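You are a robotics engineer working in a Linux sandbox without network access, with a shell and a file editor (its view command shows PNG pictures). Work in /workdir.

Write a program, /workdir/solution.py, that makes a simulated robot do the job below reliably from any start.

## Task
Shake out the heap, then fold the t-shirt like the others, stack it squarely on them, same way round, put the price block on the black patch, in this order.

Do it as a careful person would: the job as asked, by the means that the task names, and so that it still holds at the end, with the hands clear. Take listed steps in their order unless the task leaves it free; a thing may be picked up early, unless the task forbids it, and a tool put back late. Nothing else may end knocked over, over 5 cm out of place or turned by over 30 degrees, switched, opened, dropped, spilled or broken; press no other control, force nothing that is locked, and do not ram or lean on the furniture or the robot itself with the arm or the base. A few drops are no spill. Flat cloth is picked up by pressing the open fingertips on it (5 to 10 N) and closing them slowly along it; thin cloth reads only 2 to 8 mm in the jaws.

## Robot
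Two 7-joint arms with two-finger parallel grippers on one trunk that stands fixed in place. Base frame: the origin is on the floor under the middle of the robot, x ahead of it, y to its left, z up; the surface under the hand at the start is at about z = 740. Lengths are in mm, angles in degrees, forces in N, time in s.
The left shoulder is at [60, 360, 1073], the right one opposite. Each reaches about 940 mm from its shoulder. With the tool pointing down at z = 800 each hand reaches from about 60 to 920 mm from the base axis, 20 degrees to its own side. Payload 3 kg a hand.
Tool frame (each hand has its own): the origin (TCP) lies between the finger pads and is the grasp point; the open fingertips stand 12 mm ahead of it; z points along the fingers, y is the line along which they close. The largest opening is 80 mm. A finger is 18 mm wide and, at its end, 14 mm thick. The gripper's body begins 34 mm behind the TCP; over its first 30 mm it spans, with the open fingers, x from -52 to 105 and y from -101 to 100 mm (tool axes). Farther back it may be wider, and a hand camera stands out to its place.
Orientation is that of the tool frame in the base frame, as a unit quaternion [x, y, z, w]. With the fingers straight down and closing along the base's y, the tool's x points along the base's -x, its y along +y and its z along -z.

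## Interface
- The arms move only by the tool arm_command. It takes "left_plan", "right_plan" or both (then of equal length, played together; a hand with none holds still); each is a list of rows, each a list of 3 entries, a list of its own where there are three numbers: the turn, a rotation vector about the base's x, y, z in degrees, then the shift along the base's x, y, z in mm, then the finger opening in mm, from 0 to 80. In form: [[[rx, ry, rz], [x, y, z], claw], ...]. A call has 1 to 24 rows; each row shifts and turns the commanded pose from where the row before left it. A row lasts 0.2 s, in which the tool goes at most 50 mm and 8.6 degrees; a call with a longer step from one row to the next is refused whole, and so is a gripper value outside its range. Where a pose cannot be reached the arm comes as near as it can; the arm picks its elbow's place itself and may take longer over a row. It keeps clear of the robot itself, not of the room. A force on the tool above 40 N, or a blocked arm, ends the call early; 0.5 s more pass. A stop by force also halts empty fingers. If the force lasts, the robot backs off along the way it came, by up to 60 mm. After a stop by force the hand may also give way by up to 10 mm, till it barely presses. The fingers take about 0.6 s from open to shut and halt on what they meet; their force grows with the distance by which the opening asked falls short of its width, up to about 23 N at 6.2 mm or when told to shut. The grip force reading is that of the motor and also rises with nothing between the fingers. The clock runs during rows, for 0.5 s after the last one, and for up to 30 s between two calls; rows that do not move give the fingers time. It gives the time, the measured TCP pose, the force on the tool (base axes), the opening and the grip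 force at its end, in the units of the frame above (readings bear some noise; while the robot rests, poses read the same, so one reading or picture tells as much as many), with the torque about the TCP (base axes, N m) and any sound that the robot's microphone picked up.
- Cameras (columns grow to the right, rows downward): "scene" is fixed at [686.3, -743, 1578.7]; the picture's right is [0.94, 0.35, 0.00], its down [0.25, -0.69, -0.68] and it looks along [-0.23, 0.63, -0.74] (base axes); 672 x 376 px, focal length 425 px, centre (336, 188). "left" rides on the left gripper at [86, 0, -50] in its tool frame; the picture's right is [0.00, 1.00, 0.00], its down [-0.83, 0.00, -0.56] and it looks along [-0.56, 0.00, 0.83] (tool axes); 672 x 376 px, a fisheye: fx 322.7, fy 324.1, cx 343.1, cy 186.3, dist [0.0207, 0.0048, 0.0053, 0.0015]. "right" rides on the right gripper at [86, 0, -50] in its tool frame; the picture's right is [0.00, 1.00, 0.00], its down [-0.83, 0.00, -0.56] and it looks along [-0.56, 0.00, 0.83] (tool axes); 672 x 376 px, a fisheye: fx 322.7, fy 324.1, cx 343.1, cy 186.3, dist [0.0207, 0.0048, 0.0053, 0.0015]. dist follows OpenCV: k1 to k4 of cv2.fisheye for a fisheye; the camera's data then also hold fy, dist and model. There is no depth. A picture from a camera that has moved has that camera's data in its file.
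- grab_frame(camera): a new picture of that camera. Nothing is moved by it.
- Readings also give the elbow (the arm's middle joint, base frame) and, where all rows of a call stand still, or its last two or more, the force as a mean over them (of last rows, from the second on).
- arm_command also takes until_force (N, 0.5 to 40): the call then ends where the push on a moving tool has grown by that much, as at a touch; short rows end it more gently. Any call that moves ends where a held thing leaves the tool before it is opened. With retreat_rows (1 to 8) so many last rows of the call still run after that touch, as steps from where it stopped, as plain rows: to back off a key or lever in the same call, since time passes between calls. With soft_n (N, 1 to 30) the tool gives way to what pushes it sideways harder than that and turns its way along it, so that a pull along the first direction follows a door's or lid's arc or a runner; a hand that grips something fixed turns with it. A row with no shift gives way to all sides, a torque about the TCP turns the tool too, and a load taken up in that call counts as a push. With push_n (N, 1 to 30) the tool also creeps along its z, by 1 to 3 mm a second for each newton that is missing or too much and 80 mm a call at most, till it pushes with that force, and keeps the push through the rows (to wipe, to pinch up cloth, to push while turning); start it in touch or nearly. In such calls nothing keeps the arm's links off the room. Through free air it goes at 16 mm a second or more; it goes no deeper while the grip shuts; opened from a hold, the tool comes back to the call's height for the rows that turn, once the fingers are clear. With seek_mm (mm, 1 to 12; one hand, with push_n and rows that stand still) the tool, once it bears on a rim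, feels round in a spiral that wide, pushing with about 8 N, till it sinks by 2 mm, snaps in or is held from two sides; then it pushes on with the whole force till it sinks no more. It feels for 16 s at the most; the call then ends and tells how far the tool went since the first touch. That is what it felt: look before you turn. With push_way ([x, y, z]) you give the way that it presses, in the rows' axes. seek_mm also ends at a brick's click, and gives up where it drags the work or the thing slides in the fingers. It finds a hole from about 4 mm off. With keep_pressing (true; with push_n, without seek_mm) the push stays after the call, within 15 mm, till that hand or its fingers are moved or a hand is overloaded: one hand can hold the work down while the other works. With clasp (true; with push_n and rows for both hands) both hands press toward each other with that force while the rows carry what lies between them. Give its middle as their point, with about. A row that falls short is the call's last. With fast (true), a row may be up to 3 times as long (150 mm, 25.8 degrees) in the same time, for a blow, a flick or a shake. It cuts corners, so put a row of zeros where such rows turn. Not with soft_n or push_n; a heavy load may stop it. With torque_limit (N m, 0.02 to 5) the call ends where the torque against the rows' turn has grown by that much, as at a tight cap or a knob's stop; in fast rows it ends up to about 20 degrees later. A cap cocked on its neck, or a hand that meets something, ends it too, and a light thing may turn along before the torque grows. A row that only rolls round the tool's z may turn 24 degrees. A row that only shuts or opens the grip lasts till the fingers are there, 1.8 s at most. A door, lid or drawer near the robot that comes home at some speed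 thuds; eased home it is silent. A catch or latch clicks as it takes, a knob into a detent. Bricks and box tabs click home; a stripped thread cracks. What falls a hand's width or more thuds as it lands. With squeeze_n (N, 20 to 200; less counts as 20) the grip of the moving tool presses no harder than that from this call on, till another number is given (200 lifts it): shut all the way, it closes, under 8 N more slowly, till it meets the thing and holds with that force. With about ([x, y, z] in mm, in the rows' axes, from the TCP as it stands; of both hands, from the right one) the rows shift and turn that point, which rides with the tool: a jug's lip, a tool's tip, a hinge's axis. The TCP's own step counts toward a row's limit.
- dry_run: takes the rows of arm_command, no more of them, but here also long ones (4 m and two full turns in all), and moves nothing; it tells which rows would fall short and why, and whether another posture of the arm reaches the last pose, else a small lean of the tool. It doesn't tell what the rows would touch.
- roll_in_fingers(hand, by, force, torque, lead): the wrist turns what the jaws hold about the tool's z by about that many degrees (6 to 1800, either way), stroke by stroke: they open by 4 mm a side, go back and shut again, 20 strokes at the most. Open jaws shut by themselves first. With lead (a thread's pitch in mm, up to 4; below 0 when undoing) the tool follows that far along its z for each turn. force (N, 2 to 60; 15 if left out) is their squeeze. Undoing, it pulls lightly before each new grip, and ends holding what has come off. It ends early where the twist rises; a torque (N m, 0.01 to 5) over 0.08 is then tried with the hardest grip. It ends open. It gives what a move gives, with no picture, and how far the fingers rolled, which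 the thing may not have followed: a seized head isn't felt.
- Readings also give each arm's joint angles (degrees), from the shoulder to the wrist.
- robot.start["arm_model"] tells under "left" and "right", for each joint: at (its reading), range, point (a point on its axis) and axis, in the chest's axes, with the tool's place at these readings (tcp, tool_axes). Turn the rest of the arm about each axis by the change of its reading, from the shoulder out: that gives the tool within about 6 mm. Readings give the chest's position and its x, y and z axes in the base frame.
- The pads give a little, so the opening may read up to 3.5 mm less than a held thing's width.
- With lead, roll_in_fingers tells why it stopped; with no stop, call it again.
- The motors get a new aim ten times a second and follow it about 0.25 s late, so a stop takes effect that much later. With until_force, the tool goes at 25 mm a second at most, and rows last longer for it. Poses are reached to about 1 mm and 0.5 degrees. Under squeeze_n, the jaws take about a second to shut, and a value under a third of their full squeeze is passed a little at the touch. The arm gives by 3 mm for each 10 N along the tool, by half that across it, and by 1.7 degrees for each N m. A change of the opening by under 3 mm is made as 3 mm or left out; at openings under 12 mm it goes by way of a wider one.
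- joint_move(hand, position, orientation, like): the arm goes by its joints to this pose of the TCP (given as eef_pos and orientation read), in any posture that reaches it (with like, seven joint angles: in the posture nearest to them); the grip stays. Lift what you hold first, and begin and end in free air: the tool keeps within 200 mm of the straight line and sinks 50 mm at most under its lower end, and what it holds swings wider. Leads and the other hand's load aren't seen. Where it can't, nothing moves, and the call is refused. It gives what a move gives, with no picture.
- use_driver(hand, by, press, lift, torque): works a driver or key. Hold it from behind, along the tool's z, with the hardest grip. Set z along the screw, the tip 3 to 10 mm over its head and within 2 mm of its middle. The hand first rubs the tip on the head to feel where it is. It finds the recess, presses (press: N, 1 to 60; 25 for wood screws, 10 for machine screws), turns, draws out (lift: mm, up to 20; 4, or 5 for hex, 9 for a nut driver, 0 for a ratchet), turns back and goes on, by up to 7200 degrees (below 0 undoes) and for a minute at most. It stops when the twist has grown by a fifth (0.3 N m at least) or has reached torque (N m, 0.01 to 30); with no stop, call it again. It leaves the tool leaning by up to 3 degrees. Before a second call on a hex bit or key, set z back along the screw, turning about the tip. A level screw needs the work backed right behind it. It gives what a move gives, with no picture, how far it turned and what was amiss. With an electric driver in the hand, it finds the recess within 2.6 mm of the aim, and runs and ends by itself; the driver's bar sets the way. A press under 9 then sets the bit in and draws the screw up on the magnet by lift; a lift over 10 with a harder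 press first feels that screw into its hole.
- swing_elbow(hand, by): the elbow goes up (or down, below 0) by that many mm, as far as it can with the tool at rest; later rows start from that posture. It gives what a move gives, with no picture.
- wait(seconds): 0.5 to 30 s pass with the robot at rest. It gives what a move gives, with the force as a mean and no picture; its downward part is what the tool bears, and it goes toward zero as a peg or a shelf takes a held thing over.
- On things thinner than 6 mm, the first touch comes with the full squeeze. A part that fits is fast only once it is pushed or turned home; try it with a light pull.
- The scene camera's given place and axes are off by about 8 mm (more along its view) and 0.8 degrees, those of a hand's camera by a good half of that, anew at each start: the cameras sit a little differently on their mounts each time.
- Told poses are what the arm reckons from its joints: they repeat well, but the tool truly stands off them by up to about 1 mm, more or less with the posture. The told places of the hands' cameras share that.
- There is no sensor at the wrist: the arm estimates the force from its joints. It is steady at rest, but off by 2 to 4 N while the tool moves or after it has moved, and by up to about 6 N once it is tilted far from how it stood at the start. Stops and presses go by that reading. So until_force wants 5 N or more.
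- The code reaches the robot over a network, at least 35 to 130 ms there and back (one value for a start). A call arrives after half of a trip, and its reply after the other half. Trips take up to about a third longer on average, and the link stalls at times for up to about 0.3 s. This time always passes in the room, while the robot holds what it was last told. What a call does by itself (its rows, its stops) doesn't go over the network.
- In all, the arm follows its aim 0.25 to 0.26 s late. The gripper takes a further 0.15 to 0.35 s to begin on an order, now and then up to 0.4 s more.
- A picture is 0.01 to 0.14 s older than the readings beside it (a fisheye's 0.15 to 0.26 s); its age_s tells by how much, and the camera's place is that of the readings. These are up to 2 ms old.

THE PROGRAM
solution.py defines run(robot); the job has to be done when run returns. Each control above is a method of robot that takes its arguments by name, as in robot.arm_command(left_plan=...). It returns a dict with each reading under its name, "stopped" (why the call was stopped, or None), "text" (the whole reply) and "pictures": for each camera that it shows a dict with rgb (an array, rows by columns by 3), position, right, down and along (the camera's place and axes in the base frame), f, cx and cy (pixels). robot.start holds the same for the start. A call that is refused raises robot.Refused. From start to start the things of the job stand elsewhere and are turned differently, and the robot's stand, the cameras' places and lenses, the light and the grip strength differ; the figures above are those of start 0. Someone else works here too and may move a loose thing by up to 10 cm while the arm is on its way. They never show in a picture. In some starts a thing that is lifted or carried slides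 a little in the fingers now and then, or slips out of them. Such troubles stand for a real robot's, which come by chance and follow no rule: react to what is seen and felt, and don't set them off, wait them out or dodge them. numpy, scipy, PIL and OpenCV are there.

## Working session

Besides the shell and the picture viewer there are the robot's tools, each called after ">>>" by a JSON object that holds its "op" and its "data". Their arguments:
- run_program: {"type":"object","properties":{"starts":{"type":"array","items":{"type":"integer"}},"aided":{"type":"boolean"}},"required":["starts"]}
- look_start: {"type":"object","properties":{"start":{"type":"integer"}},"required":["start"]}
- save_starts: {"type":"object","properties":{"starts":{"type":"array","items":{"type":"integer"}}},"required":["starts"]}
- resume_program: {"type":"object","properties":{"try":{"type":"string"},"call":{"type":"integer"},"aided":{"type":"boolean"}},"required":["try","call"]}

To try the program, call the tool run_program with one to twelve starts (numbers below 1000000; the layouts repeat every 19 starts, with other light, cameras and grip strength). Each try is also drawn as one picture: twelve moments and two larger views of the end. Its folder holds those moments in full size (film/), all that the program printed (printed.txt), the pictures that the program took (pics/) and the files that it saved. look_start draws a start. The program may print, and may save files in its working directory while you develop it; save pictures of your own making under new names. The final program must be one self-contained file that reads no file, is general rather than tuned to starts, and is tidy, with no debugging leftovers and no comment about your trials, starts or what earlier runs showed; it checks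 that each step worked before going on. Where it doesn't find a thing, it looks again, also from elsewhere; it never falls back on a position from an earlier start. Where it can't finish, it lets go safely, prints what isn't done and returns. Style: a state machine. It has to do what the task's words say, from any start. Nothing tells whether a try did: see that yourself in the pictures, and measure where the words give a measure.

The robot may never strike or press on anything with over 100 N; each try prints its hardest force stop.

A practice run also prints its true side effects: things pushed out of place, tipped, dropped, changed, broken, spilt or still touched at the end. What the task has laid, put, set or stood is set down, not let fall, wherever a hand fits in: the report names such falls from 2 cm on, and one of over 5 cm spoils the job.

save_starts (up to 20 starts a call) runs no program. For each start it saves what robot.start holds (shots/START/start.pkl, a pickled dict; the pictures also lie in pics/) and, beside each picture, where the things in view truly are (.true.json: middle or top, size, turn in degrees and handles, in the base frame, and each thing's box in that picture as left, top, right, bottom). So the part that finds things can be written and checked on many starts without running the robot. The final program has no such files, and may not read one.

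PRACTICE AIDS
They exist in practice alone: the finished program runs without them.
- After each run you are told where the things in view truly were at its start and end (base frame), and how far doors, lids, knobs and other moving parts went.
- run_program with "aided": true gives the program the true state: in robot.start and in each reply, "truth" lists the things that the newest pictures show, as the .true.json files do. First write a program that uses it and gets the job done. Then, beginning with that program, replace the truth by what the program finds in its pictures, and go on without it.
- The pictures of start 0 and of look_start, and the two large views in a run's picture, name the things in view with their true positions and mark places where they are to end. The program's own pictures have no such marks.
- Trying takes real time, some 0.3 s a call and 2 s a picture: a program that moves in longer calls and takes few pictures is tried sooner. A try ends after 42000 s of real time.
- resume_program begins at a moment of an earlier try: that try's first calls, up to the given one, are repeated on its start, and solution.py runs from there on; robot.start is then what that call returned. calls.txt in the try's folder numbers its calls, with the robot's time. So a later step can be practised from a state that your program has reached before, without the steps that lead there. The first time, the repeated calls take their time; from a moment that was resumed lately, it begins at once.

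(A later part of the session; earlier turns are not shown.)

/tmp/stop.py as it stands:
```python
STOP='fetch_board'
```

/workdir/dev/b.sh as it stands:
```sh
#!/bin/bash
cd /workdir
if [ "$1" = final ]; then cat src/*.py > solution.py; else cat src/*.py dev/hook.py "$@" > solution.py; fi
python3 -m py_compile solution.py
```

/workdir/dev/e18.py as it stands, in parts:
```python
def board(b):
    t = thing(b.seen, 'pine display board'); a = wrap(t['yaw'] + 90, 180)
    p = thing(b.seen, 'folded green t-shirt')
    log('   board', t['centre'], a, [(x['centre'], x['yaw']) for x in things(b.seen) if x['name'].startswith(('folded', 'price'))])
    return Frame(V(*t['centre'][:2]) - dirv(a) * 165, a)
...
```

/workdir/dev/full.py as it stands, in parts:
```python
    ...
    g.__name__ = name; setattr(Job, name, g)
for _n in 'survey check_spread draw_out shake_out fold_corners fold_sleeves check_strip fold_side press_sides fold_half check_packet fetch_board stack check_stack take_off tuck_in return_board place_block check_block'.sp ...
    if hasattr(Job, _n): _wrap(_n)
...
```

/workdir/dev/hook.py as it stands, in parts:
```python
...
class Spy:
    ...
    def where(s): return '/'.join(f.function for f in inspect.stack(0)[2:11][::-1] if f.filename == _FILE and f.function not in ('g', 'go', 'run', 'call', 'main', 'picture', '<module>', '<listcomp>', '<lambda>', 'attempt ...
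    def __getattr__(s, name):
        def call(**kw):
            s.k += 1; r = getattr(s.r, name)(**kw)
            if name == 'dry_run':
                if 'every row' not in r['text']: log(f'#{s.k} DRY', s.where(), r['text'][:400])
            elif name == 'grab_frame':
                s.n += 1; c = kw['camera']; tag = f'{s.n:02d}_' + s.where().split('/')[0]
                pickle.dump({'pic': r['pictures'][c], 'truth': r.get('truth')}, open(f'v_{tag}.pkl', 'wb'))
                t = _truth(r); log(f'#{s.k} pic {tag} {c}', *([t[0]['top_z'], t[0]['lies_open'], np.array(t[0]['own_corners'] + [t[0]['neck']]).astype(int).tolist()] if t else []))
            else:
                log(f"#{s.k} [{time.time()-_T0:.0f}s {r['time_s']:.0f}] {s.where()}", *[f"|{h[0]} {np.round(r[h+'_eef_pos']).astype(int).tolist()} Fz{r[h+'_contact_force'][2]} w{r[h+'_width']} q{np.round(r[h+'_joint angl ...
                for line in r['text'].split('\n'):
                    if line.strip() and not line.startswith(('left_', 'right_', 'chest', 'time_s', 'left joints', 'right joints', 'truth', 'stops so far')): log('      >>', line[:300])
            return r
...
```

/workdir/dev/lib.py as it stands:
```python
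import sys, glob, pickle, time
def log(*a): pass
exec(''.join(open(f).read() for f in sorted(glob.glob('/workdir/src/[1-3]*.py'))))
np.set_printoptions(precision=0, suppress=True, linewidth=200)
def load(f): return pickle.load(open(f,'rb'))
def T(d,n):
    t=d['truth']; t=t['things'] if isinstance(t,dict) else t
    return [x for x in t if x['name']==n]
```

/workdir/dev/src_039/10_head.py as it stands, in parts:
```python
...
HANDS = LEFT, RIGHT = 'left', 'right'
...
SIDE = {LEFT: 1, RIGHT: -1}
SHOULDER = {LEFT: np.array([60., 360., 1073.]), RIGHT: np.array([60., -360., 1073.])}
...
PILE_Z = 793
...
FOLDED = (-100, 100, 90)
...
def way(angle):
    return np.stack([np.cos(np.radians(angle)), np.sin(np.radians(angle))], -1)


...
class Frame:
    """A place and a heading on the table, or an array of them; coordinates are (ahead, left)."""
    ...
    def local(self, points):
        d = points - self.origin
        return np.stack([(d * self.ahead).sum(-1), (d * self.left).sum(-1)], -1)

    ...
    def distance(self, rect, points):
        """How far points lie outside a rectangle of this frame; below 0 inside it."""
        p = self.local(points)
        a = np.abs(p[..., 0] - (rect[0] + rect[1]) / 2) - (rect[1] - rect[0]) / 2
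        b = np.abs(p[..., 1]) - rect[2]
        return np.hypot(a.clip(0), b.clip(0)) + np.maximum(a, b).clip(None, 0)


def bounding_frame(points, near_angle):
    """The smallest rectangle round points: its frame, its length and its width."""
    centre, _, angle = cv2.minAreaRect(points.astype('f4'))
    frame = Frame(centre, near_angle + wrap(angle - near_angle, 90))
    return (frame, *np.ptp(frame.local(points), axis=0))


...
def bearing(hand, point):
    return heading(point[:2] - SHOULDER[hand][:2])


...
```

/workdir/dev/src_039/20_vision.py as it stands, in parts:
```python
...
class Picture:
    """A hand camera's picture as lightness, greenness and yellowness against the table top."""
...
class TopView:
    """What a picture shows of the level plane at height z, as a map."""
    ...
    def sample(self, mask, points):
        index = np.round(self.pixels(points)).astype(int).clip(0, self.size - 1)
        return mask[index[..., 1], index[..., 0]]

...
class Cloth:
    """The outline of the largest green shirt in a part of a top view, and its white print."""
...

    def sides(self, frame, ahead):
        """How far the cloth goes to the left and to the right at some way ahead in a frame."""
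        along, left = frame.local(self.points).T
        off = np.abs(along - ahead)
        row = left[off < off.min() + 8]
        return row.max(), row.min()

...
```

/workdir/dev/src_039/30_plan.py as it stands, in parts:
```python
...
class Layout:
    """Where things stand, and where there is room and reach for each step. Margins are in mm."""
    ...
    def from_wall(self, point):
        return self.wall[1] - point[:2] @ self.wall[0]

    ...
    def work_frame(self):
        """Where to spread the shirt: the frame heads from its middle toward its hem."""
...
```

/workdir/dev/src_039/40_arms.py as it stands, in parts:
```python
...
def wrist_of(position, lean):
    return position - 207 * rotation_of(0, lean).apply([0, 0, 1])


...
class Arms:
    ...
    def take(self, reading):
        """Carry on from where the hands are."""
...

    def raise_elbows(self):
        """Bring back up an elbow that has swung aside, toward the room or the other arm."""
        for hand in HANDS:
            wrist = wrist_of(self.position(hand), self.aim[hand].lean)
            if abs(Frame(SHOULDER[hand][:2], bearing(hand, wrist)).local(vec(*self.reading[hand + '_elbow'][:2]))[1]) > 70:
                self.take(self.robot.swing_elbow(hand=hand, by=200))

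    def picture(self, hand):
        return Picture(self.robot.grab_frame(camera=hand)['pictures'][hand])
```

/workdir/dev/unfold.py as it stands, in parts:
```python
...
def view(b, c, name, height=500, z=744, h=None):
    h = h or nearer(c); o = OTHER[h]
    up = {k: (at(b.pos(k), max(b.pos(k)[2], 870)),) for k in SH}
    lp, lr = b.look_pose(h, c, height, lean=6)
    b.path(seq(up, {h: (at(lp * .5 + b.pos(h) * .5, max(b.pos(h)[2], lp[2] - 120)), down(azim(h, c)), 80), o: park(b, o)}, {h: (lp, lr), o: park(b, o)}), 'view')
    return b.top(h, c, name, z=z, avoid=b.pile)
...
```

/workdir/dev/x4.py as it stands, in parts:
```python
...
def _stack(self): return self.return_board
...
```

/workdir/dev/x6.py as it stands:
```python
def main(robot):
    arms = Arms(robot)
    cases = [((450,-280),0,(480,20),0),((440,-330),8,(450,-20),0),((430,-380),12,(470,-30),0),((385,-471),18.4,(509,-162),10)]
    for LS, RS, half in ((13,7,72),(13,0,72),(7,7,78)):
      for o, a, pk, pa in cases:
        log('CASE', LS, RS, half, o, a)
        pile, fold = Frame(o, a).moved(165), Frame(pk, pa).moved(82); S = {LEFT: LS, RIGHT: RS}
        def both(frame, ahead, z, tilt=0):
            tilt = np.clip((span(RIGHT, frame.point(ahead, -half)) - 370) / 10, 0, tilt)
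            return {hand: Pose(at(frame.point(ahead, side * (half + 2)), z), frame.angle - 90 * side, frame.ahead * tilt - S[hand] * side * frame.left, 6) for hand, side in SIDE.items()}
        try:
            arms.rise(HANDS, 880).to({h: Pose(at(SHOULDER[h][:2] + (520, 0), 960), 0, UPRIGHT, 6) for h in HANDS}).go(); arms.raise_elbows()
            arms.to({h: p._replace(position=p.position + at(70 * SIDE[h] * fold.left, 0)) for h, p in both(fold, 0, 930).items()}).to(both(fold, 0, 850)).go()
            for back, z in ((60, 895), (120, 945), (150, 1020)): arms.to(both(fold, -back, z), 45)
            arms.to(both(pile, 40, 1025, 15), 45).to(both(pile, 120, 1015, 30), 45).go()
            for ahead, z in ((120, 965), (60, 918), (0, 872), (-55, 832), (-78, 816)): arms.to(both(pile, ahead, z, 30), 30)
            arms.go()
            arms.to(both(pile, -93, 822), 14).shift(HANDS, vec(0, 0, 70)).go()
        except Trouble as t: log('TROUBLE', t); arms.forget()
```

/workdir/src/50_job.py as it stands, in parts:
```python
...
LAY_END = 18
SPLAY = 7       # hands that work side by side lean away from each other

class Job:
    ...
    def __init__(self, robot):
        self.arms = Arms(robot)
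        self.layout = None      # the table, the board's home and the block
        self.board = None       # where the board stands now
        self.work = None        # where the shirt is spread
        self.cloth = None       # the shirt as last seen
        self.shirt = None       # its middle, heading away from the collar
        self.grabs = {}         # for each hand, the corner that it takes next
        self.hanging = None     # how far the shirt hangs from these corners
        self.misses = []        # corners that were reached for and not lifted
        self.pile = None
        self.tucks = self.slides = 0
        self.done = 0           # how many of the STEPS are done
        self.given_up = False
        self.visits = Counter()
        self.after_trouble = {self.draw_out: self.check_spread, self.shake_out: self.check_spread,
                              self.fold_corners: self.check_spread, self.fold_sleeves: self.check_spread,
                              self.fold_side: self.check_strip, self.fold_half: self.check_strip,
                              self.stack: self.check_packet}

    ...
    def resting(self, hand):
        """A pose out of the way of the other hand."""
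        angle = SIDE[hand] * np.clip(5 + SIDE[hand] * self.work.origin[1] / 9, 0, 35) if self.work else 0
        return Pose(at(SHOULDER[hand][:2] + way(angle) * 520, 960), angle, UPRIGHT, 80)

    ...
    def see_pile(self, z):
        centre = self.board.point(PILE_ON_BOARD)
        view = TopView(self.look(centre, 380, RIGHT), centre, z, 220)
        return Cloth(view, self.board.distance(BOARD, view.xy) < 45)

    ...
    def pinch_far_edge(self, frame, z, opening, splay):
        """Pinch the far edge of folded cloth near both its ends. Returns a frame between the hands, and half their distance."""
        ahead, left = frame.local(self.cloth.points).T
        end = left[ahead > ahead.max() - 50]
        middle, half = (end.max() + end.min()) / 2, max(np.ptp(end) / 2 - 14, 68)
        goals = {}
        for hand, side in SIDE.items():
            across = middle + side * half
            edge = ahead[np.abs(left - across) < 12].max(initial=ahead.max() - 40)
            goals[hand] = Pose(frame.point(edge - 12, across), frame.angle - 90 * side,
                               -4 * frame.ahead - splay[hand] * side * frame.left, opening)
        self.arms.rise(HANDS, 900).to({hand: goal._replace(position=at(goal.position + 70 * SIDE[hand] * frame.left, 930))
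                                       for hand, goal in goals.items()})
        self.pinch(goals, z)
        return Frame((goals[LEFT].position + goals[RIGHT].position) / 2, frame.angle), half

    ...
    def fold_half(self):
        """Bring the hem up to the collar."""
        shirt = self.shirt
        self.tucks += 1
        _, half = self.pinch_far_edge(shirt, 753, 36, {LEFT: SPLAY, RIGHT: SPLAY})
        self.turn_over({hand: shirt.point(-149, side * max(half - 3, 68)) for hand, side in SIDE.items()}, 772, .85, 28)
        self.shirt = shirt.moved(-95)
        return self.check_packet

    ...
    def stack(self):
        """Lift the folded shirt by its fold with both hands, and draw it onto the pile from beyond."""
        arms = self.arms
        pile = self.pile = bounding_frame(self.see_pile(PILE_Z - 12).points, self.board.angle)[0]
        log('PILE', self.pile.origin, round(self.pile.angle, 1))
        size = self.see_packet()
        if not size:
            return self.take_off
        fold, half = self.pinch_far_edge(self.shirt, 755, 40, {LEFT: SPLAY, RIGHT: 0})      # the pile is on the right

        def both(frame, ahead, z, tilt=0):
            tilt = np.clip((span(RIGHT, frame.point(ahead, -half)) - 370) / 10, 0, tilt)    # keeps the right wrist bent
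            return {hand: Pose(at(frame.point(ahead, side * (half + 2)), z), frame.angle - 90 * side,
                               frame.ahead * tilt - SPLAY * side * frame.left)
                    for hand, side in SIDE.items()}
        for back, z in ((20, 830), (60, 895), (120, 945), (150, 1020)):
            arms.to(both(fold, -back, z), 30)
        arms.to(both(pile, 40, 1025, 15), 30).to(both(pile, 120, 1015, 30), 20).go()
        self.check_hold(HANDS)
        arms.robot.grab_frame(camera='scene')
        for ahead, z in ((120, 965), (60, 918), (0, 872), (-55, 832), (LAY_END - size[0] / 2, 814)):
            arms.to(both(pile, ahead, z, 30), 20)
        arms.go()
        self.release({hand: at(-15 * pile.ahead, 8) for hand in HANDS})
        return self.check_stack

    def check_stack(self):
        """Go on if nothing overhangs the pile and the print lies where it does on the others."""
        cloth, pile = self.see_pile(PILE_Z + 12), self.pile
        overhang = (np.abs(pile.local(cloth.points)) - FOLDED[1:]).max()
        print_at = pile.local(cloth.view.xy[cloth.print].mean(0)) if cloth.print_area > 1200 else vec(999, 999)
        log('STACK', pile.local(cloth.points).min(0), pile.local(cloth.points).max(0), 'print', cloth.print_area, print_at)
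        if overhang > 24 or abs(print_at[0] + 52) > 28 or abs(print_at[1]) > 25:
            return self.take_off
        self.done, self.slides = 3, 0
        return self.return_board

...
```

```bash
cd /workdir; d=$(ls -d runs/* | tail -1); echo $d; grep -v DRY $d/log.txt | sed -E 's/Fz[-0-9.]+ w[0-9.]+ //g; s/\[[0-9]+s [0-9]+\]//' | grep -E "CASE|,81[567]\]|>>|TROUB|Error" | cut -c1-170
```

```text
runs/042_start0
CASE 13 7 72 (450, -280) 0
#8   |l [538,-206,816] q[39,48,11,93,-18,24,-28] Ey165 |r [538,-355,816] q[-10,17,12,146,28,7,-115] Ey-371
CASE 13 7 72 (440, -330) 8
#18   |l [516,-245,816] q[41,51,14,87,-27,28,-11] Ey151 |r [536,-391,816] q[0,17,0,144,43,13,-140] Ey-361
CASE 13 7 72 (430, -380) 12
#28   |l [500,-290,816] q[42,57,20,76,-35,36,-2] Ey135 |r [530,-434,817] q[12,18,-18,142,50,20,-154] Ey-348
CASE 13 7 72 (385, -471) 18.4
#38   |l [445,-372,816] q[52,68,19,55,-33,47,6] Ey88 |r [492,-513,816] q[19,20,-36,142,53,28,-172] Ey-350
CASE 13 0 72 (450, -280) 0
      >> left hand out of reach, approached as far as the arm can: row 1 (row 1: the arm would meet the other arm; short by 18.0 mm and 0.0 degrees)
TROUBLE a hand did not get to its place
CASE 13 0 72 (440, -330) 8
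#56   |l [516,-245,816] q[29,55,29,85,-46,34,-1] Ey178 |r [537,-391,816] q[127,-25,-140,143,-54,13,-63] Ey-480
CASE 13 0 72 (430, -380) 12
      >> the right upper arm leant on something, up to 80 N
      >> hardest press of base, trunk or arm so far: 42 N
      >> stopped in row 15 (right hand): the arm was blocked (upper arm on something outside); the commanded pose is now the measured one
TROUBLE stopped in row 15 (right hand): the arm was blocked (upper arm on something outside); the commanded pose is now the measured one
CASE 13 0 72 (385, -471) 18.4
      >> the right upper arm leant on something, up to 24 N
      >> hardest press of base, trunk or arm so far: 42 N
      >> right hand out of reach, approached as far as the arm can: row 1
      >> hardest press of base, trunk or arm so far: 42 N
      >> hardest press of base, trunk or arm so far: 42 N
      >> the right upper arm leant on something, up to 33 N
      >> hardest press of base, trunk or arm so far: 42 N
      >> stopped in row 14 (right hand): the arm was blocked (upper arm on something outside); the commanded pose is now the measured one
TROUBLE stopped in row 14 (right hand): the arm was blocked (upper arm on something outside); the commanded pose is now the measured one
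CASE 7 7 78 (450, -280) 0
      >> the right upper arm leant on something, up to 28 N
      >> hardest press of base, trunk or arm so far: 42 N
      >> hardest press of base, trunk or arm so far: 42 N
      >> the right upper arm leant on something, up to 48 N
      >> hardest press of base, trunk or arm so far: 42 N
      >> stopped in row 15 (right hand): the arm was blocked (upper arm on something outside); the commanded pose is now the measured one
TROUBLE stopped in row 15 (right hand): the arm was blocked (upper arm on something outside); the commanded pose is now the measured one
CASE 7 7 78 (440, -330) 8
      >> the right upper arm leant on something, up to 10 N
      >> hardest press of base, trunk or arm so far: 42 N
      >> right hand out of reach, approached as far as the arm can: row 1
      >> hardest press of base, trunk or arm so far: 42 N
      >> hardest press of base, trunk or arm so far: 42 N
      >> the right upper arm leant on something, up to 133 N
      >> hardest press of base, trunk or arm so far: 42 N
      >> stopped in row 10 (right hand): the arm was blocked (upper arm on something outside); the commanded pose is now the measured one
TROUBLE stopped in row 10 (right hand): the arm was blocked (upper arm on something outside); the commanded pose is now the measured one
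CASE 7 7 78 (430, -380) 12
      >> hardest press of base, trunk or arm so far: 42 N
      >> right hand out of reach, approached as far as the arm can: row 1
      >> hardest press of base, trunk or arm so far: 42 N
      >> hardest press of base, trunk or arm so far: 42 N
      >> the right upper arm leant on something, up to 43 N
      >> hardest press of base, trunk or arm so far: 42 N
      >> stopped in row 9 (right hand): the arm was blocked; the commanded pose is now the measured one
TROUBLE stopped in row 9 (right hand): the arm was blocked; the commanded pose is now the measured one
CASE 7 7 78 (385, -471) 18.4
      >> the right upper arm leant on something, up to 5 N
      >> hardest press of base, trunk or arm so far: 42 N
      >> left hand out of reach, approached as far as the arm can: row 1
      >> hardest press of base, trunk or arm so far: 42 N
      >> right hand out of reach, approached as far as the arm can: row 1
      >> hardest press of base, trunk or arm so far: 42 N
      >> hardest press of base, trunk or arm so far: 42 N
      >> the right upper arm leant on something, up to 55 N
      >> hardest press of base, trunk or arm so far: 42 N
      >> stopped in row 7 (right hand): the arm was blocked (upper arm on something outside); the commanded pose is now the measured one
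TROUBLE stopped in row 7 (right hand): the arm was blocked (upper arm on something outside); the commanded pose is now the measured one
```

```bash
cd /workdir
grep -v "DRY\|hardest" runs/042_start0/log.txt | sed -E 's/Fz[-0-9.]+ w[0-9.]+ //g; s/\[[0-9]+s [0-9]+\]//' | awk '/CASE 13 7 72 \(385/{f=1} f' | head -27 | cut -c1-170; python3 - <<'E'
import pickle
s=pickle.load(open('/workdir/shots/0/start.pkl','rb')); print(s['arm_model']['right'])
E
cat dev/kin.py | head -60
```

```text
CASE 13 7 72 (385, -471) 18.4
#32   |l [580,359,960] q[-12,4,12,132,-1,45,0] Ey365 |r [580,-361,960] q[32,5,-32,132,4,45,-3] Ey-347
#34   |l [576,-74,850] q[14,38,26,106,-14,30,-35] Ey264 |r [602,-220,849] q[30,23,-17,124,24,35,-105] Ey-280
#36   |l [632,-312,1015] q[46,58,13,48,-41,48,-1] Ey123 |r [678,-452,1015] q[24,12,-36,120,42,38,-150] Ey-352
#38   |l [445,-372,816] q[52,68,19,55,-33,47,6] Ey88 |r [492,-513,816] q[19,20,-36,142,53,28,-172] Ey-350
#40   |l [429,-378,891] q[47,63,29,56,-28,55,2] Ey102 |r [477,-518,892] q[37,6,-58,144,17,39,-143] Ey-371
CASE 13 0 72 (450, -280) 0
#42   |l [580,359,960] q[-12,4,13,132,-2,45,1] Ey364 |r [580,-362,960] q[58,8,-58,131,9,45,-7] Ey-326
#44   |l [562,94,850] q[-5,25,30,128,-1,25,-67] Ey335 |r [562,-53,851] q[60,29,-29,118,22,38,-73] Ey-191
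#46   |l [734,-206,1016] q[29,58,24,50,-40,47,-32] Ey180 |r [735,-354,1015] q[44,21,-43,117,34,20,-114] Ey-284
#48   |l [734,-205,1008] q[29,58,24,51,-40,46,-32] Ey181 |r [734,-353,990] q[36,22,-35,118,33,16,-113] Ey-292
      >> left hand out of reach, approached as far as the arm can: row 1 (row 1: the arm would meet the other arm; short by 18.0 mm and 0.0 degrees)
TROUBLE a hand did not get to its place
CASE 13 0 72 (440, -330) 8
#50   |l [580,359,960] q[-19,4,19,132,-2,44,1] Ey367 |r [581,-361,961] q[69,12,-70,131,15,46,-11] Ey-302
#52   |l [532,54,850] q[-1,25,31,129,-3,23,-60] Ey320 |r [532,-93,849] q[69,26,-39,128,28,35,-80] Ey-195
#54   |l [712,-217,1016] q[30,57,26,53,-47,50,-19] Ey175 |r [732,-363,1016] q[123,-27,-123,117,-40,22,-72] Ey-475
#56   |l [516,-245,816] q[29,55,29,85,-46,34,-1] Ey178 |r [537,-391,816] q[127,-25,-140,143,-54,13,-63] Ey-480
#58   |l [501,-247,892] q[21,51,41,85,-34,45,-12] Ey207 |r [521,-393,892] q[103,-12,-110,144,-21,34,-87] Ey-434
CASE 13 0 72 (430, -380) 12
#60   |l [580,360,959] q[-32,5,32,132,-4,45,2] Ey373 |r [580,-361,960] q[121,-8,-121,131,-9,45,7] Ey-395
#62   |l [553,45,852] q[-9,30,39,124,-16,26,-51] Ey344 |r [550,-103,851] q[152,-37,-125,124,-46,44,-32] Ey-406
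#64   |l [564,-190,1021] q[14,38,45,87,-37,52,-13] Ey247 |r [587,-337,1024] q[89,-41,-81,131,-51,55,-62] Ey-558
      >> the right upper arm leant on something, up to 80 N
      >> stopped in row 15 (right hand): the arm was blocked (upper arm on something outside); the commanded pose is now the measured one
TROUBLE stopped in row 15 (right hand): the arm was blocked (upper arm on something outside); the commanded pose is now the measured one
CASE 13 0 72 (385, -471) 18.4
{'at': [4.61, -24.04, 4.71, 148.9, 2.32, 55.12, 7.59], 'range': [[-164.0, 164.0], [-99.0, 99.0], [-164.0, 164.0], [6.0, 174.0], [-164.0, 164.0], [-33.0, 179.0], [-209.0, 119.0]], 'point': [[60.0, -360.0, 0.0], [60.0, -360.0, 0.0], [-68.3, -370.3, 288.6], [6.0, -357.6, 322.1], [364.5, -306.5, 170.0], [364.5, -306.5, 170.0], [451.7, -294.9, 62.9]], 'axis': [[0.0, 0.0, 1.0], [-0.0804, 0.9968, 0.0], [-0.406, -0.0327, 0.9133], [-0.1548, 0.9874, -0.0334], [0.8129, 0.1081, -0.5722], [-0.1319, 0.9913, -0.0002], [-0.0003, -0.0002, -1.0]], 'slides': [False, False, False, False, False, False, False], 'tcp': [451.6, -294.9, -37.1], 'tool_axes': [[-1.0, 0.0002, 0.0003], [0.0002, 1.0, -0.0002], [-0.0003, -0.0002, -1.0]]}

def rodrigues(a, t):
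    K = np.array([[0, -a[2], a[1]], [a[2], 0, -a[0]], [-a[1], a[0], 0]])
    return np.eye(3) + math.sin(t) * K + (1 - math.cos(t)) * K @ K
class Arm:
    TOOL = np.array([[0, 0, -207, 55], [0, 0, -130, 50], [0, 70, -65, 40], [0, -70, -65, 40], [0, 0, -65, 50], [86, 0, -50, 28], [0, 0, -10, 25]], float)
    def __init__(s, m, chest):
        s.q0 = np.radians(m['at']); s.lo, s.hi = np.radians(m['range']).T
        s.p = np.array(m['point']) + chest; s.a = np.array([unit(a) for a in m['axis']])
        s.tcp = np.array(m['tcp']) + chest; s.R = Rot.from_matrix(np.array(m['tool_axes']).T).as_matrix()
    def fk(s, q):
        R, t = np.eye(3), np.zeros(3); P, A = [], []
        for p, a, d in zip(s.p, s.a, q - s.q0):
            P.append(R @ p + t); A.append(R @ a)
            R = R @ rodrigues(a, d); t = P[-1] - R @ p
        return R @ s.tcp + t, R @ s.R, np.array(P), np.array(A)
    def follow(s, q, pos, rot, n=4):
        Rg = rot.as_matrix()
        for i in range(n + 1):
            t, R, P, A = s.fk(q)
            D = Rg @ R.T
            e = np.r_[pos - t, 150 * V(D[2, 1] - D[1, 2], D[0, 2] - D[2, 0], D[1, 0] - D[0, 1])]
            if i == n or np.linalg.norm(e) < .5: break
            J = np.vstack([np.cross(A, t - P).T, 300 * A.T])
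            dq = J.T @ np.linalg.solve(J @ J.T + 400 * np.eye(6), e)
            q = np.clip(q + dq / max(1, np.abs(dq).max() / .2), s.lo + .03, s.hi - .03)
        w = np.linspace(0, 1, 5)[:, None]
        balls = np.vstack([np.c_[P[1] + w * (P[3] - P[1]), [65] * 5], np.c_[P[3] + w * (P[5] - P[3]), [60] * 5], np.c_[t + s.TOOL[:, :3] @ R.T, s.TOOL[:, 3]]])
        return q, np.linalg.norm(e), balls
def gap(a, b): return (np.linalg.norm(a[:, None, :3] - b[None, :, :3], axis=2) - a[:, None, 3] - b[None, :, 3]).min()
def reach(h, p, r):
    """distance shoulder-wrist (max 719)"""
    z = r.apply([0, 0, 1]); d = p - 207 * z - SH[h]; al = d @ z
    return math.hypot(al, np.linalg.norm(d - al * z) - 88)
def pose(h, p, yaw, tilt=0, toward=None, lim=700, most=60):
    """lean outward as far as reach needs"""
    for t in range(0, most + 1, 2):
        r = down(0, t, p[:2] - SH[h][:2]) * DOWN.inv() * down(yaw, tilt, toward)
        if reach(h, p, r) < lim: break
    return p, r
```

View /workdir/runs/042_start0/film.png

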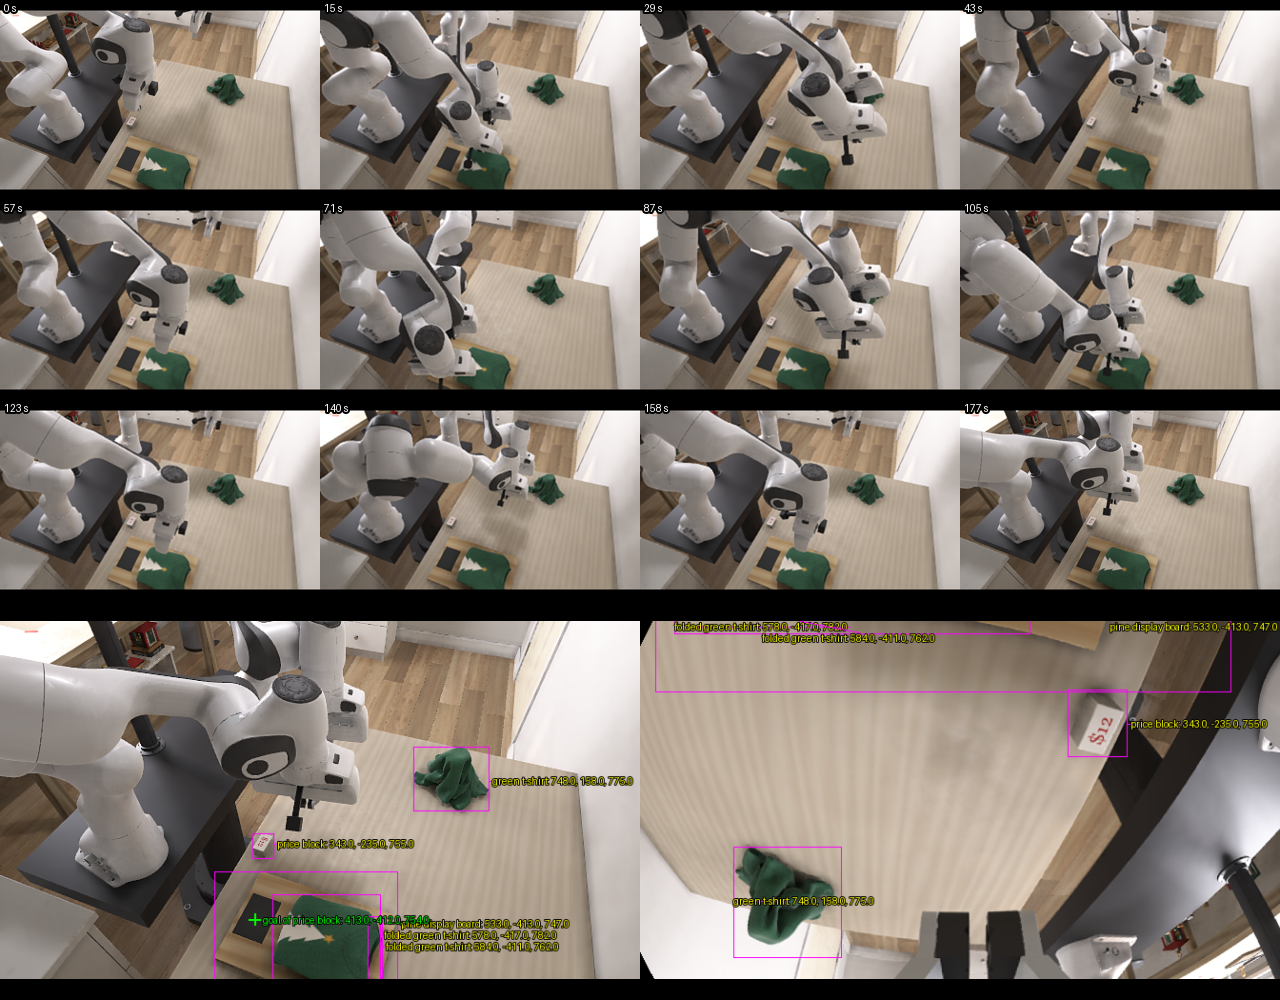

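```bash
cd /workdir && python3 - <<'E'
p='/workdir/src/40_arms.py'; s=open(p).read()
i=s.index("    def raise_elbows(self):"); j=s.index("    def picture(self")
s=s[:i]+'''    def straighten(self):
        """Bring back up an elbow that has drifted aside, toward the room or the other arm."""
        for hand in HANDS:
            joints, aim = self.reading[hand + '_joint angles'], self.aim[hand]
            if abs(joints[2]) > 22:
                facing = bearing(hand, wrist_of(aim.position, aim.lean))
                with suppress(self.robot.Refused):
                    self.take(self.robot.joint_move(hand=hand, position=self.reading[hand + '_eef_pos'],
                                                    orientation=self.reading[hand + '_orientation'],
                                                    like=[facing, 15, 0, joints[3], 0, joints[5], facing - aim.yaw]))

'''+s[j:]
open(p,'w').write(s)
p='/workdir/src/50_job.py'; s=open(p).read()
s=s.replace("raise_elbows","straighten").replace("way(angle) * 520, 960)","way(angle) * 550, 940)")
s=s.replace("SPLAY = 7       # hands that work side by side lean away from each other","SPLAY = {LEFT: 13, RIGHT: 7}       # hands that work side by side lean away from each other")
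s=s.replace("self.pinch_far_edge(shirt, 753, 36, {LEFT: SPLAY, RIGHT: SPLAY})","self.pinch_far_edge(shirt, 753, 36, {LEFT: 9, RIGHT: 7})")
s=s.replace("{LEFT: SPLAY, RIGHT: 0}","{**SPLAY, RIGHT: 0}").replace("frame.ahead * tilt - SPLAY * side","frame.ahead * tilt - SPLAY[hand] * side")
open(p,'w').write(s)
p='/workdir/dev/hook.py'; s=open(p).read()
s=s.replace("s.k += 1; r = getattr(s.r, name)(**kw)","s.k += 1\n            try: r = getattr(s.r, name)(**kw)\n            except s.Refused as e: log(f'#{s.k} >> REFUSED', name, s.where(), str(e)[:300]); raise")
open(p,'w').write(s)
p='/workdir/dev/x6.py'; s=open(p).read()
s=s.replace("((13,7,72),(13,0,72),(7,7,78))","((13,7,68),(13,7,80))").replace("raise_elbows","straighten").replace("(520, 0), 960","(550, 0), 940")
open(p,'w').write(s)
E
python3 - <<'E'
exec(open('/workdir/dev/lib.py').read())
for k,(edges,o,a,bo,ba,heap) in load('/workdir/dev/layouts.pkl').items():
    L=Layout(edges,Frame(o,a),Frame(bo,ba)); w=L.work_frame(); r=[]
    for h in HANDS:
        ang=SIDE[h]*np.clip(5+SIDE[h]*w.origin[1]/9,0,35); p=SHOULDER[h][:2]+way(ang)*550; r.append((p.astype(int).tolist(),round(L.from_wall(p))))
    print(int(k)%19,r,end='; ')
E
dev/b.sh dev/x6.py
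```

```text
0 [([604, 439], 469), ([609, -375], 492)]; 1 [([544, 621], 212), ([610, -360], 872)]; 2 [([609, 365], 440), ([602, -450], 448)]; 3 [([544, 621], 216), ([610, -360], 863)]; 4 [([553, 602], 236), ([610, -360], 877)]; 5 [([558, 592], 238), ([610, -360], 875)]; 6 [([607, 407], 442), ([607, -407], 427)]; 7 [([604, 439], 582), ([609, -375], 492)]; 8 [([553, 602], 226), ([610, -360], 867)]; 9 [([544, 621], 213), ([610, -360], 860)]; 10 [([522, 657], 259), ([610, -360], 917)]; 11 [([607, 407], 433), ([607, -407], 433)]; 12 [([602, 450], 478), ([609, -365], 485)]; 13 [([607, 407], 491), ([607, -407], 491)]; 14 [([608, 397], 428), ([606, -418], 415)]; 15 [([549, 611], 224), ([610, -360], 867)]; 16 [([610, 360], 428), ([567, -572], 470)]; 17 [([553, 602], 220), ([610, -360], 874)]; 18 [([510, 675], 283), ([610, -360], 931)]; 
```

>>> {"op": "run_program", "data": {"starts": [0], "aided": true}}

```text
start 0: the program ran to its end; ended at 150 s after 80 calls; force stops 0; side effects: none; picture: runs/043_start0/film.png
truly, at the start (base frame, mm): green t-shirt middle [748.0, 158.0, 775.0], its own corners (two of the hem, then the upper outer ends) [[649.0, 172.0, 742.0], [728.0, 127.0, 741.0], [791.0, 66.0, 741.0], [750.0, 262.0, 741.0]], the middle of its top edge [853.0, 161.0, 748.0], 23% lying open; price block middle [343.0, -235.0, 755.0], turned -92.0 degrees; black patch top [413.0, -412.0, 754.0], turned -90.0 degrees; folded green t-shirt middle [578.0, -417.0, 782.0], turned -89.0 degrees; pine display board middle [533.0, -413.0, 747.0], turned -90.0 degrees; folded green t-shirt middle [584.0, -411.0, 762.0], turned -92.0 degrees
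truly, at the end (base frame, mm): green t-shirt middle [748.0, 158.0, 775.0], its own corners (two of the hem, then the upper outer ends) [[649.0, 172.0, 742.0], [728.0, 127.0, 741.0], [791.0, 66.0, 741.0], [750.0, 262.0, 741.0]], the middle of its top edge [853.0, 161.0, 748.0], 23% lying open; price block middle [343.0, -235.0, 755.0], turned -92.0 degrees; black patch top [413.0, -412.0, 754.0], turned -90.0 degrees; pine display board middle [533.0, -413.0, 747.0], turned -90.0 degrees; folded green t-shirt middle [578.0, -417.0, 782.0], turned -89.0 degrees; folded green t-shirt middle [584.0, -411.0, 762.0], turned -92.0 degrees
```

```bash
cd /workdir && d=$(ls -d runs/* | tail -1); echo $d; grep -v DRY $d/log.txt | sed -E 's/Fz[-0-9.]+ w[0-9.]+ //g; s/\[[0-9]+s ([0-9]+)\]/\1/' | grep -E "CASE|,81[567]\]|>>|TROUB|Error|,94[01]\]|,939\]" | cut -c1-170
```

```text
runs/043_start0
CASE 13 7 68 (450, -280) 0
#2 3  |l [610,359,940] q[7,10,-7,126,2,43,-1] Ey353 |r [609,-360,940] q[0,10,0,126,0,43,0] Ey-360
#8 16  |l [537,-210,816] q[37,48,14,92,-20,25,-27] Ey169 |r [538,-351,816] q[-11,17,14,146,23,6,-111] Ey-374
CASE 13 7 68 (440, -330) 8
#12 22  |l [611,358,940] q[-1,10,1,126,0,44,0] Ey360 |r [610,-360,940] q[2,10,-2,126,1,43,-1] Ey-358
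      >> left hand out of reach, approached as far as the arm can: row 1 (row 1: the arm would meet the other arm; short by 10.0 mm and 0.0 degrees)
TROUBLE a hand did not get to its place
CASE 13 7 68 (430, -380) 12
#20 37  |l [611,360,940] q[-3,10,3,126,-1,43,1] Ey363 |r [610,-360,940] q[12,10,-12,126,3,43,-2] Ey-349
      >> left hand out of reach, approached as far as the arm can: row 3 (row 3: the arm would meet the other arm; short by 10.0 mm and 1.0 degrees)
TROUBLE a hand did not get to its place
CASE 13 7 68 (385, -471) 18.4
#28 52  |l [611,358,941] q[-6,10,6,126,-1,44,1] Ey366 |r [609,-360,941] q[45,15,-46,126,16,44,-11] Ey-306
#29 54 straighten |l [611,358,941] q[-6,10,6,126,-1,44,1] Ey366 |r [609,-360,941] q[3,10,-3,127,1,43,-1] Ey-357
#35 66  |l [446,-377,817] q[54,69,18,52,-30,48,5] Ey84 |r [490,-510,817] q[-14,15,-4,145,35,20,-159] Ey-405
      >> left hand out of reach, approached as far as the arm can: row 2 (row 2: the arm would meet the other arm; short by 5.0 mm and 3.0 degrees)
TROUBLE a hand did not get to its place
CASE 13 7 80 (450, -280) 0
#39 74  |l [611,359,939] q[-8,11,8,126,-2,44,1] Ey368 |r [610,-361,940] q[73,41,-78,123,49,59,-33] Ey-172
#40 76 straighten |l [610,359,939] q[-8,11,8,126,-2,44,1] Ey368 |r [610,-361,940] q[9,10,-9,126,2,44,-1] Ey-352
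#46 88  |l [537,-198,816] q[28,49,23,93,-36,26,-18] Ey195 |r [537,-361,817] q[-4,17,7,146,36,8,-122] Ey-361
CASE 13 7 80 (440, -330) 8
#50 94  |l [610,358,940] q[-16,11,17,126,-5,44,3] Ey376 |r [611,-361,939] q[12,11,-13,126,3,43,-3] Ey-348
#56 106  |l [515,-236,816] q[29,54,29,88,-47,33,0] Ey183 |r [537,-399,816] q[5,18,-6,143,48,14,-145] Ey-353
CASE 13 7 80 (430, -380) 12
#60 113  |l [611,359,940] q[-30,12,30,126,-9,44,6] Ey392 |r [611,-362,940] q[30,12,-30,126,9,44,-7] Ey-329
#61 115 straighten |l [610,359,939] q[3,11,-3,126,2,44,-1] Ey357 |r [611,-362,940] q[30,12,-30,126,9,44,-7] Ey-329
#62 118 straighten |l [610,359,939] q[3,11,-3,126,2,44,-1] Ey357 |r [610,-362,940] q[2,10,-3,126,1,44,-1] Ey-358
#68 130  |l [498,-283,816] q[44,55,15,79,-31,34,-2] Ey133 |r [532,-442,817] q[-9,17,1,143,41,16,-149] Ey-384
CASE 13 7 80 (385, -471) 18.4
#72 136  |l [611,359,940] q[-6,11,6,126,-2,44,1] Ey366 |r [611,-360,941] q[15,11,-15,126,4,44,-3] Ey-345
#78 148  |l [442,-366,815] q[53,65,18,59,-32,45,8] Ey90 |r [492,-521,817] q[-2,16,-17,143,44,24,-167] Ey-389
```

```bash
cd /workdir && python3 - <<'E'
p='/workdir/src/50_job.py'; s=open(p).read()
def rep(a,b):
    global s
    assert s.count(a)==1,a
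    s=s.replace(a,b)
rep("SPLAY = {LEFT: 13, RIGHT: 7}","SPLAY = {LEFT: 12, RIGHT: 7}")
rep("{LEFT: 9, RIGHT: 7}","SPLAY")
rep("max(np.ptp(end) / 2 - 14, 68)","max(np.ptp(end) / 2 - 14, 74)")
rep("side * max(half - 3, 68)","side * (half - 3)")
rep("self.stack: self.check_packet}","self.stack: self.find_packet}")
rep("""        self.pile = None
""","""        self.pile = None
        self.bare_pile = None   # the pile as it looked without the shirt
""")
rep("""        pile = self.pile = bounding_frame(self.see_pile(PILE_Z - 12).points, self.board.angle)[0]
""","""        self.bare_pile = self.see_pile(PILE_Z - 12)
        pile = self.pile = bounding_frame(self.bare_pile.points, self.board.angle)[0]
""")
rep("""    def check_stack(self):
""","""    def find_packet(self):
        \"\"\"Stacking broke off: go on from where the shirt lies now.\"\"\"
        if self.bare_pile and not self.see_pile(PILE_Z - 12).prints_alike(self.bare_pile):
            return self.check_stack
        return self.check_packet

    def check_stack(self):
""")
open(p,'w').write(s)
p='/workdir/src/20_vision.py'; s=open(p).read()
rep("""    def sides(self, frame, ahead):
""","""    def prints_alike(self, earlier):
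        \"\"\"Whether the print lies just where it lay in an earlier picture.\"\"\"
        before = earlier.view.sample(earlier.print, self.view.xy)
        return (self.print & before).sum() > .8 * (self.print | before).sum()

    def sides(self, frame, ahead):
""")
open(p,'w').write(s)
E
sed -i 's/fetch_board stack check_stack/fetch_board stack find_packet check_stack/' dev/full.py
cat > dev/v1.py <<'E'
def variant(robot):
    global FIRST_TARGET
    FIRST_TARGET = (168, 45) if int(robot.start['left_eef_pos'][0] * 10) % 2 else (182, 43)
    log('VARIANT', FIRST_TARGET)
E
python3 - <<'E'
exec(open('/workdir/dev/lib.py').read())
import re
for d in sorted(glob.glob('/workdir/runs/039*')):
    fs=sorted(glob.glob(d+'/v_*check_stack.pkl'))
    if not fs: continue
    a=[g for g in sorted(glob.glob(d+'/v_*[0-9]_stack.pkl')) if g<fs[0]][-4]; D=load(a); p=[x for x in T(D,'folded green t-shirt') if x['centre'][2]>772][0]
    P=Frame(p['centre'][:2],p['yaw']+90); c=[]
    for f in (a,fs[0]):
        v=TopView(Picture(load(f)['pic']),P.origin,781,220); c.append(Cloth(v,P.distance(FOLDED,v.xy)<50))
    print(d[-2:],c[0].print_area,c[1].print_area,round((c[0].print&c[1].print).sum()/(c[0].print|c[1].print).sum(),2),P.local(c[0].view.xy[c[0].print].mean(0)),P.local(c[0].points).min(0),P.local(c[0].points).max(0))
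E
```

```text
57 2360 2764 0.43 [-49.  -7.] [-90. -89.] [97. 83.]
58 2444 2940 0.44 [-48.  -1.] [-93. -85.] [98. 89.]
59 2360 4196 0.27 [-58.  -4.] [-100.  -89.] [91. 87.]
61 2404 4832 0.44 [-50.  -5.] [-94. -86.] [93. 84.]
63 2492 3584 0.36 [-55.   2.] [-97. -82.] [94. 93.]
64 2428 4712 0.42 [-57.  -1.] [-99. -87.] [91. 88.]
66 2480 5004 0.23 [-52.  -6.] [-95. -88.] [89. 79.]
69 2168 3856 0.35 [-54.  -4.] [-94. -84.] [89. 84.]
75 2268 4728 0.37 [-49.  -4.] [-92. -84.] [88. 80.]
```

```bash
cd /workdir && sed -i 's/> .8 \* (self.print | before)/> .7 * (self.print | before)/' src/20_vision.py && echo "STOP='take_off'" > /tmp/stop.py && dev/b.sh /tmp/stop.py dev/v1.py dev/full.py
```

```text
(no output)
```

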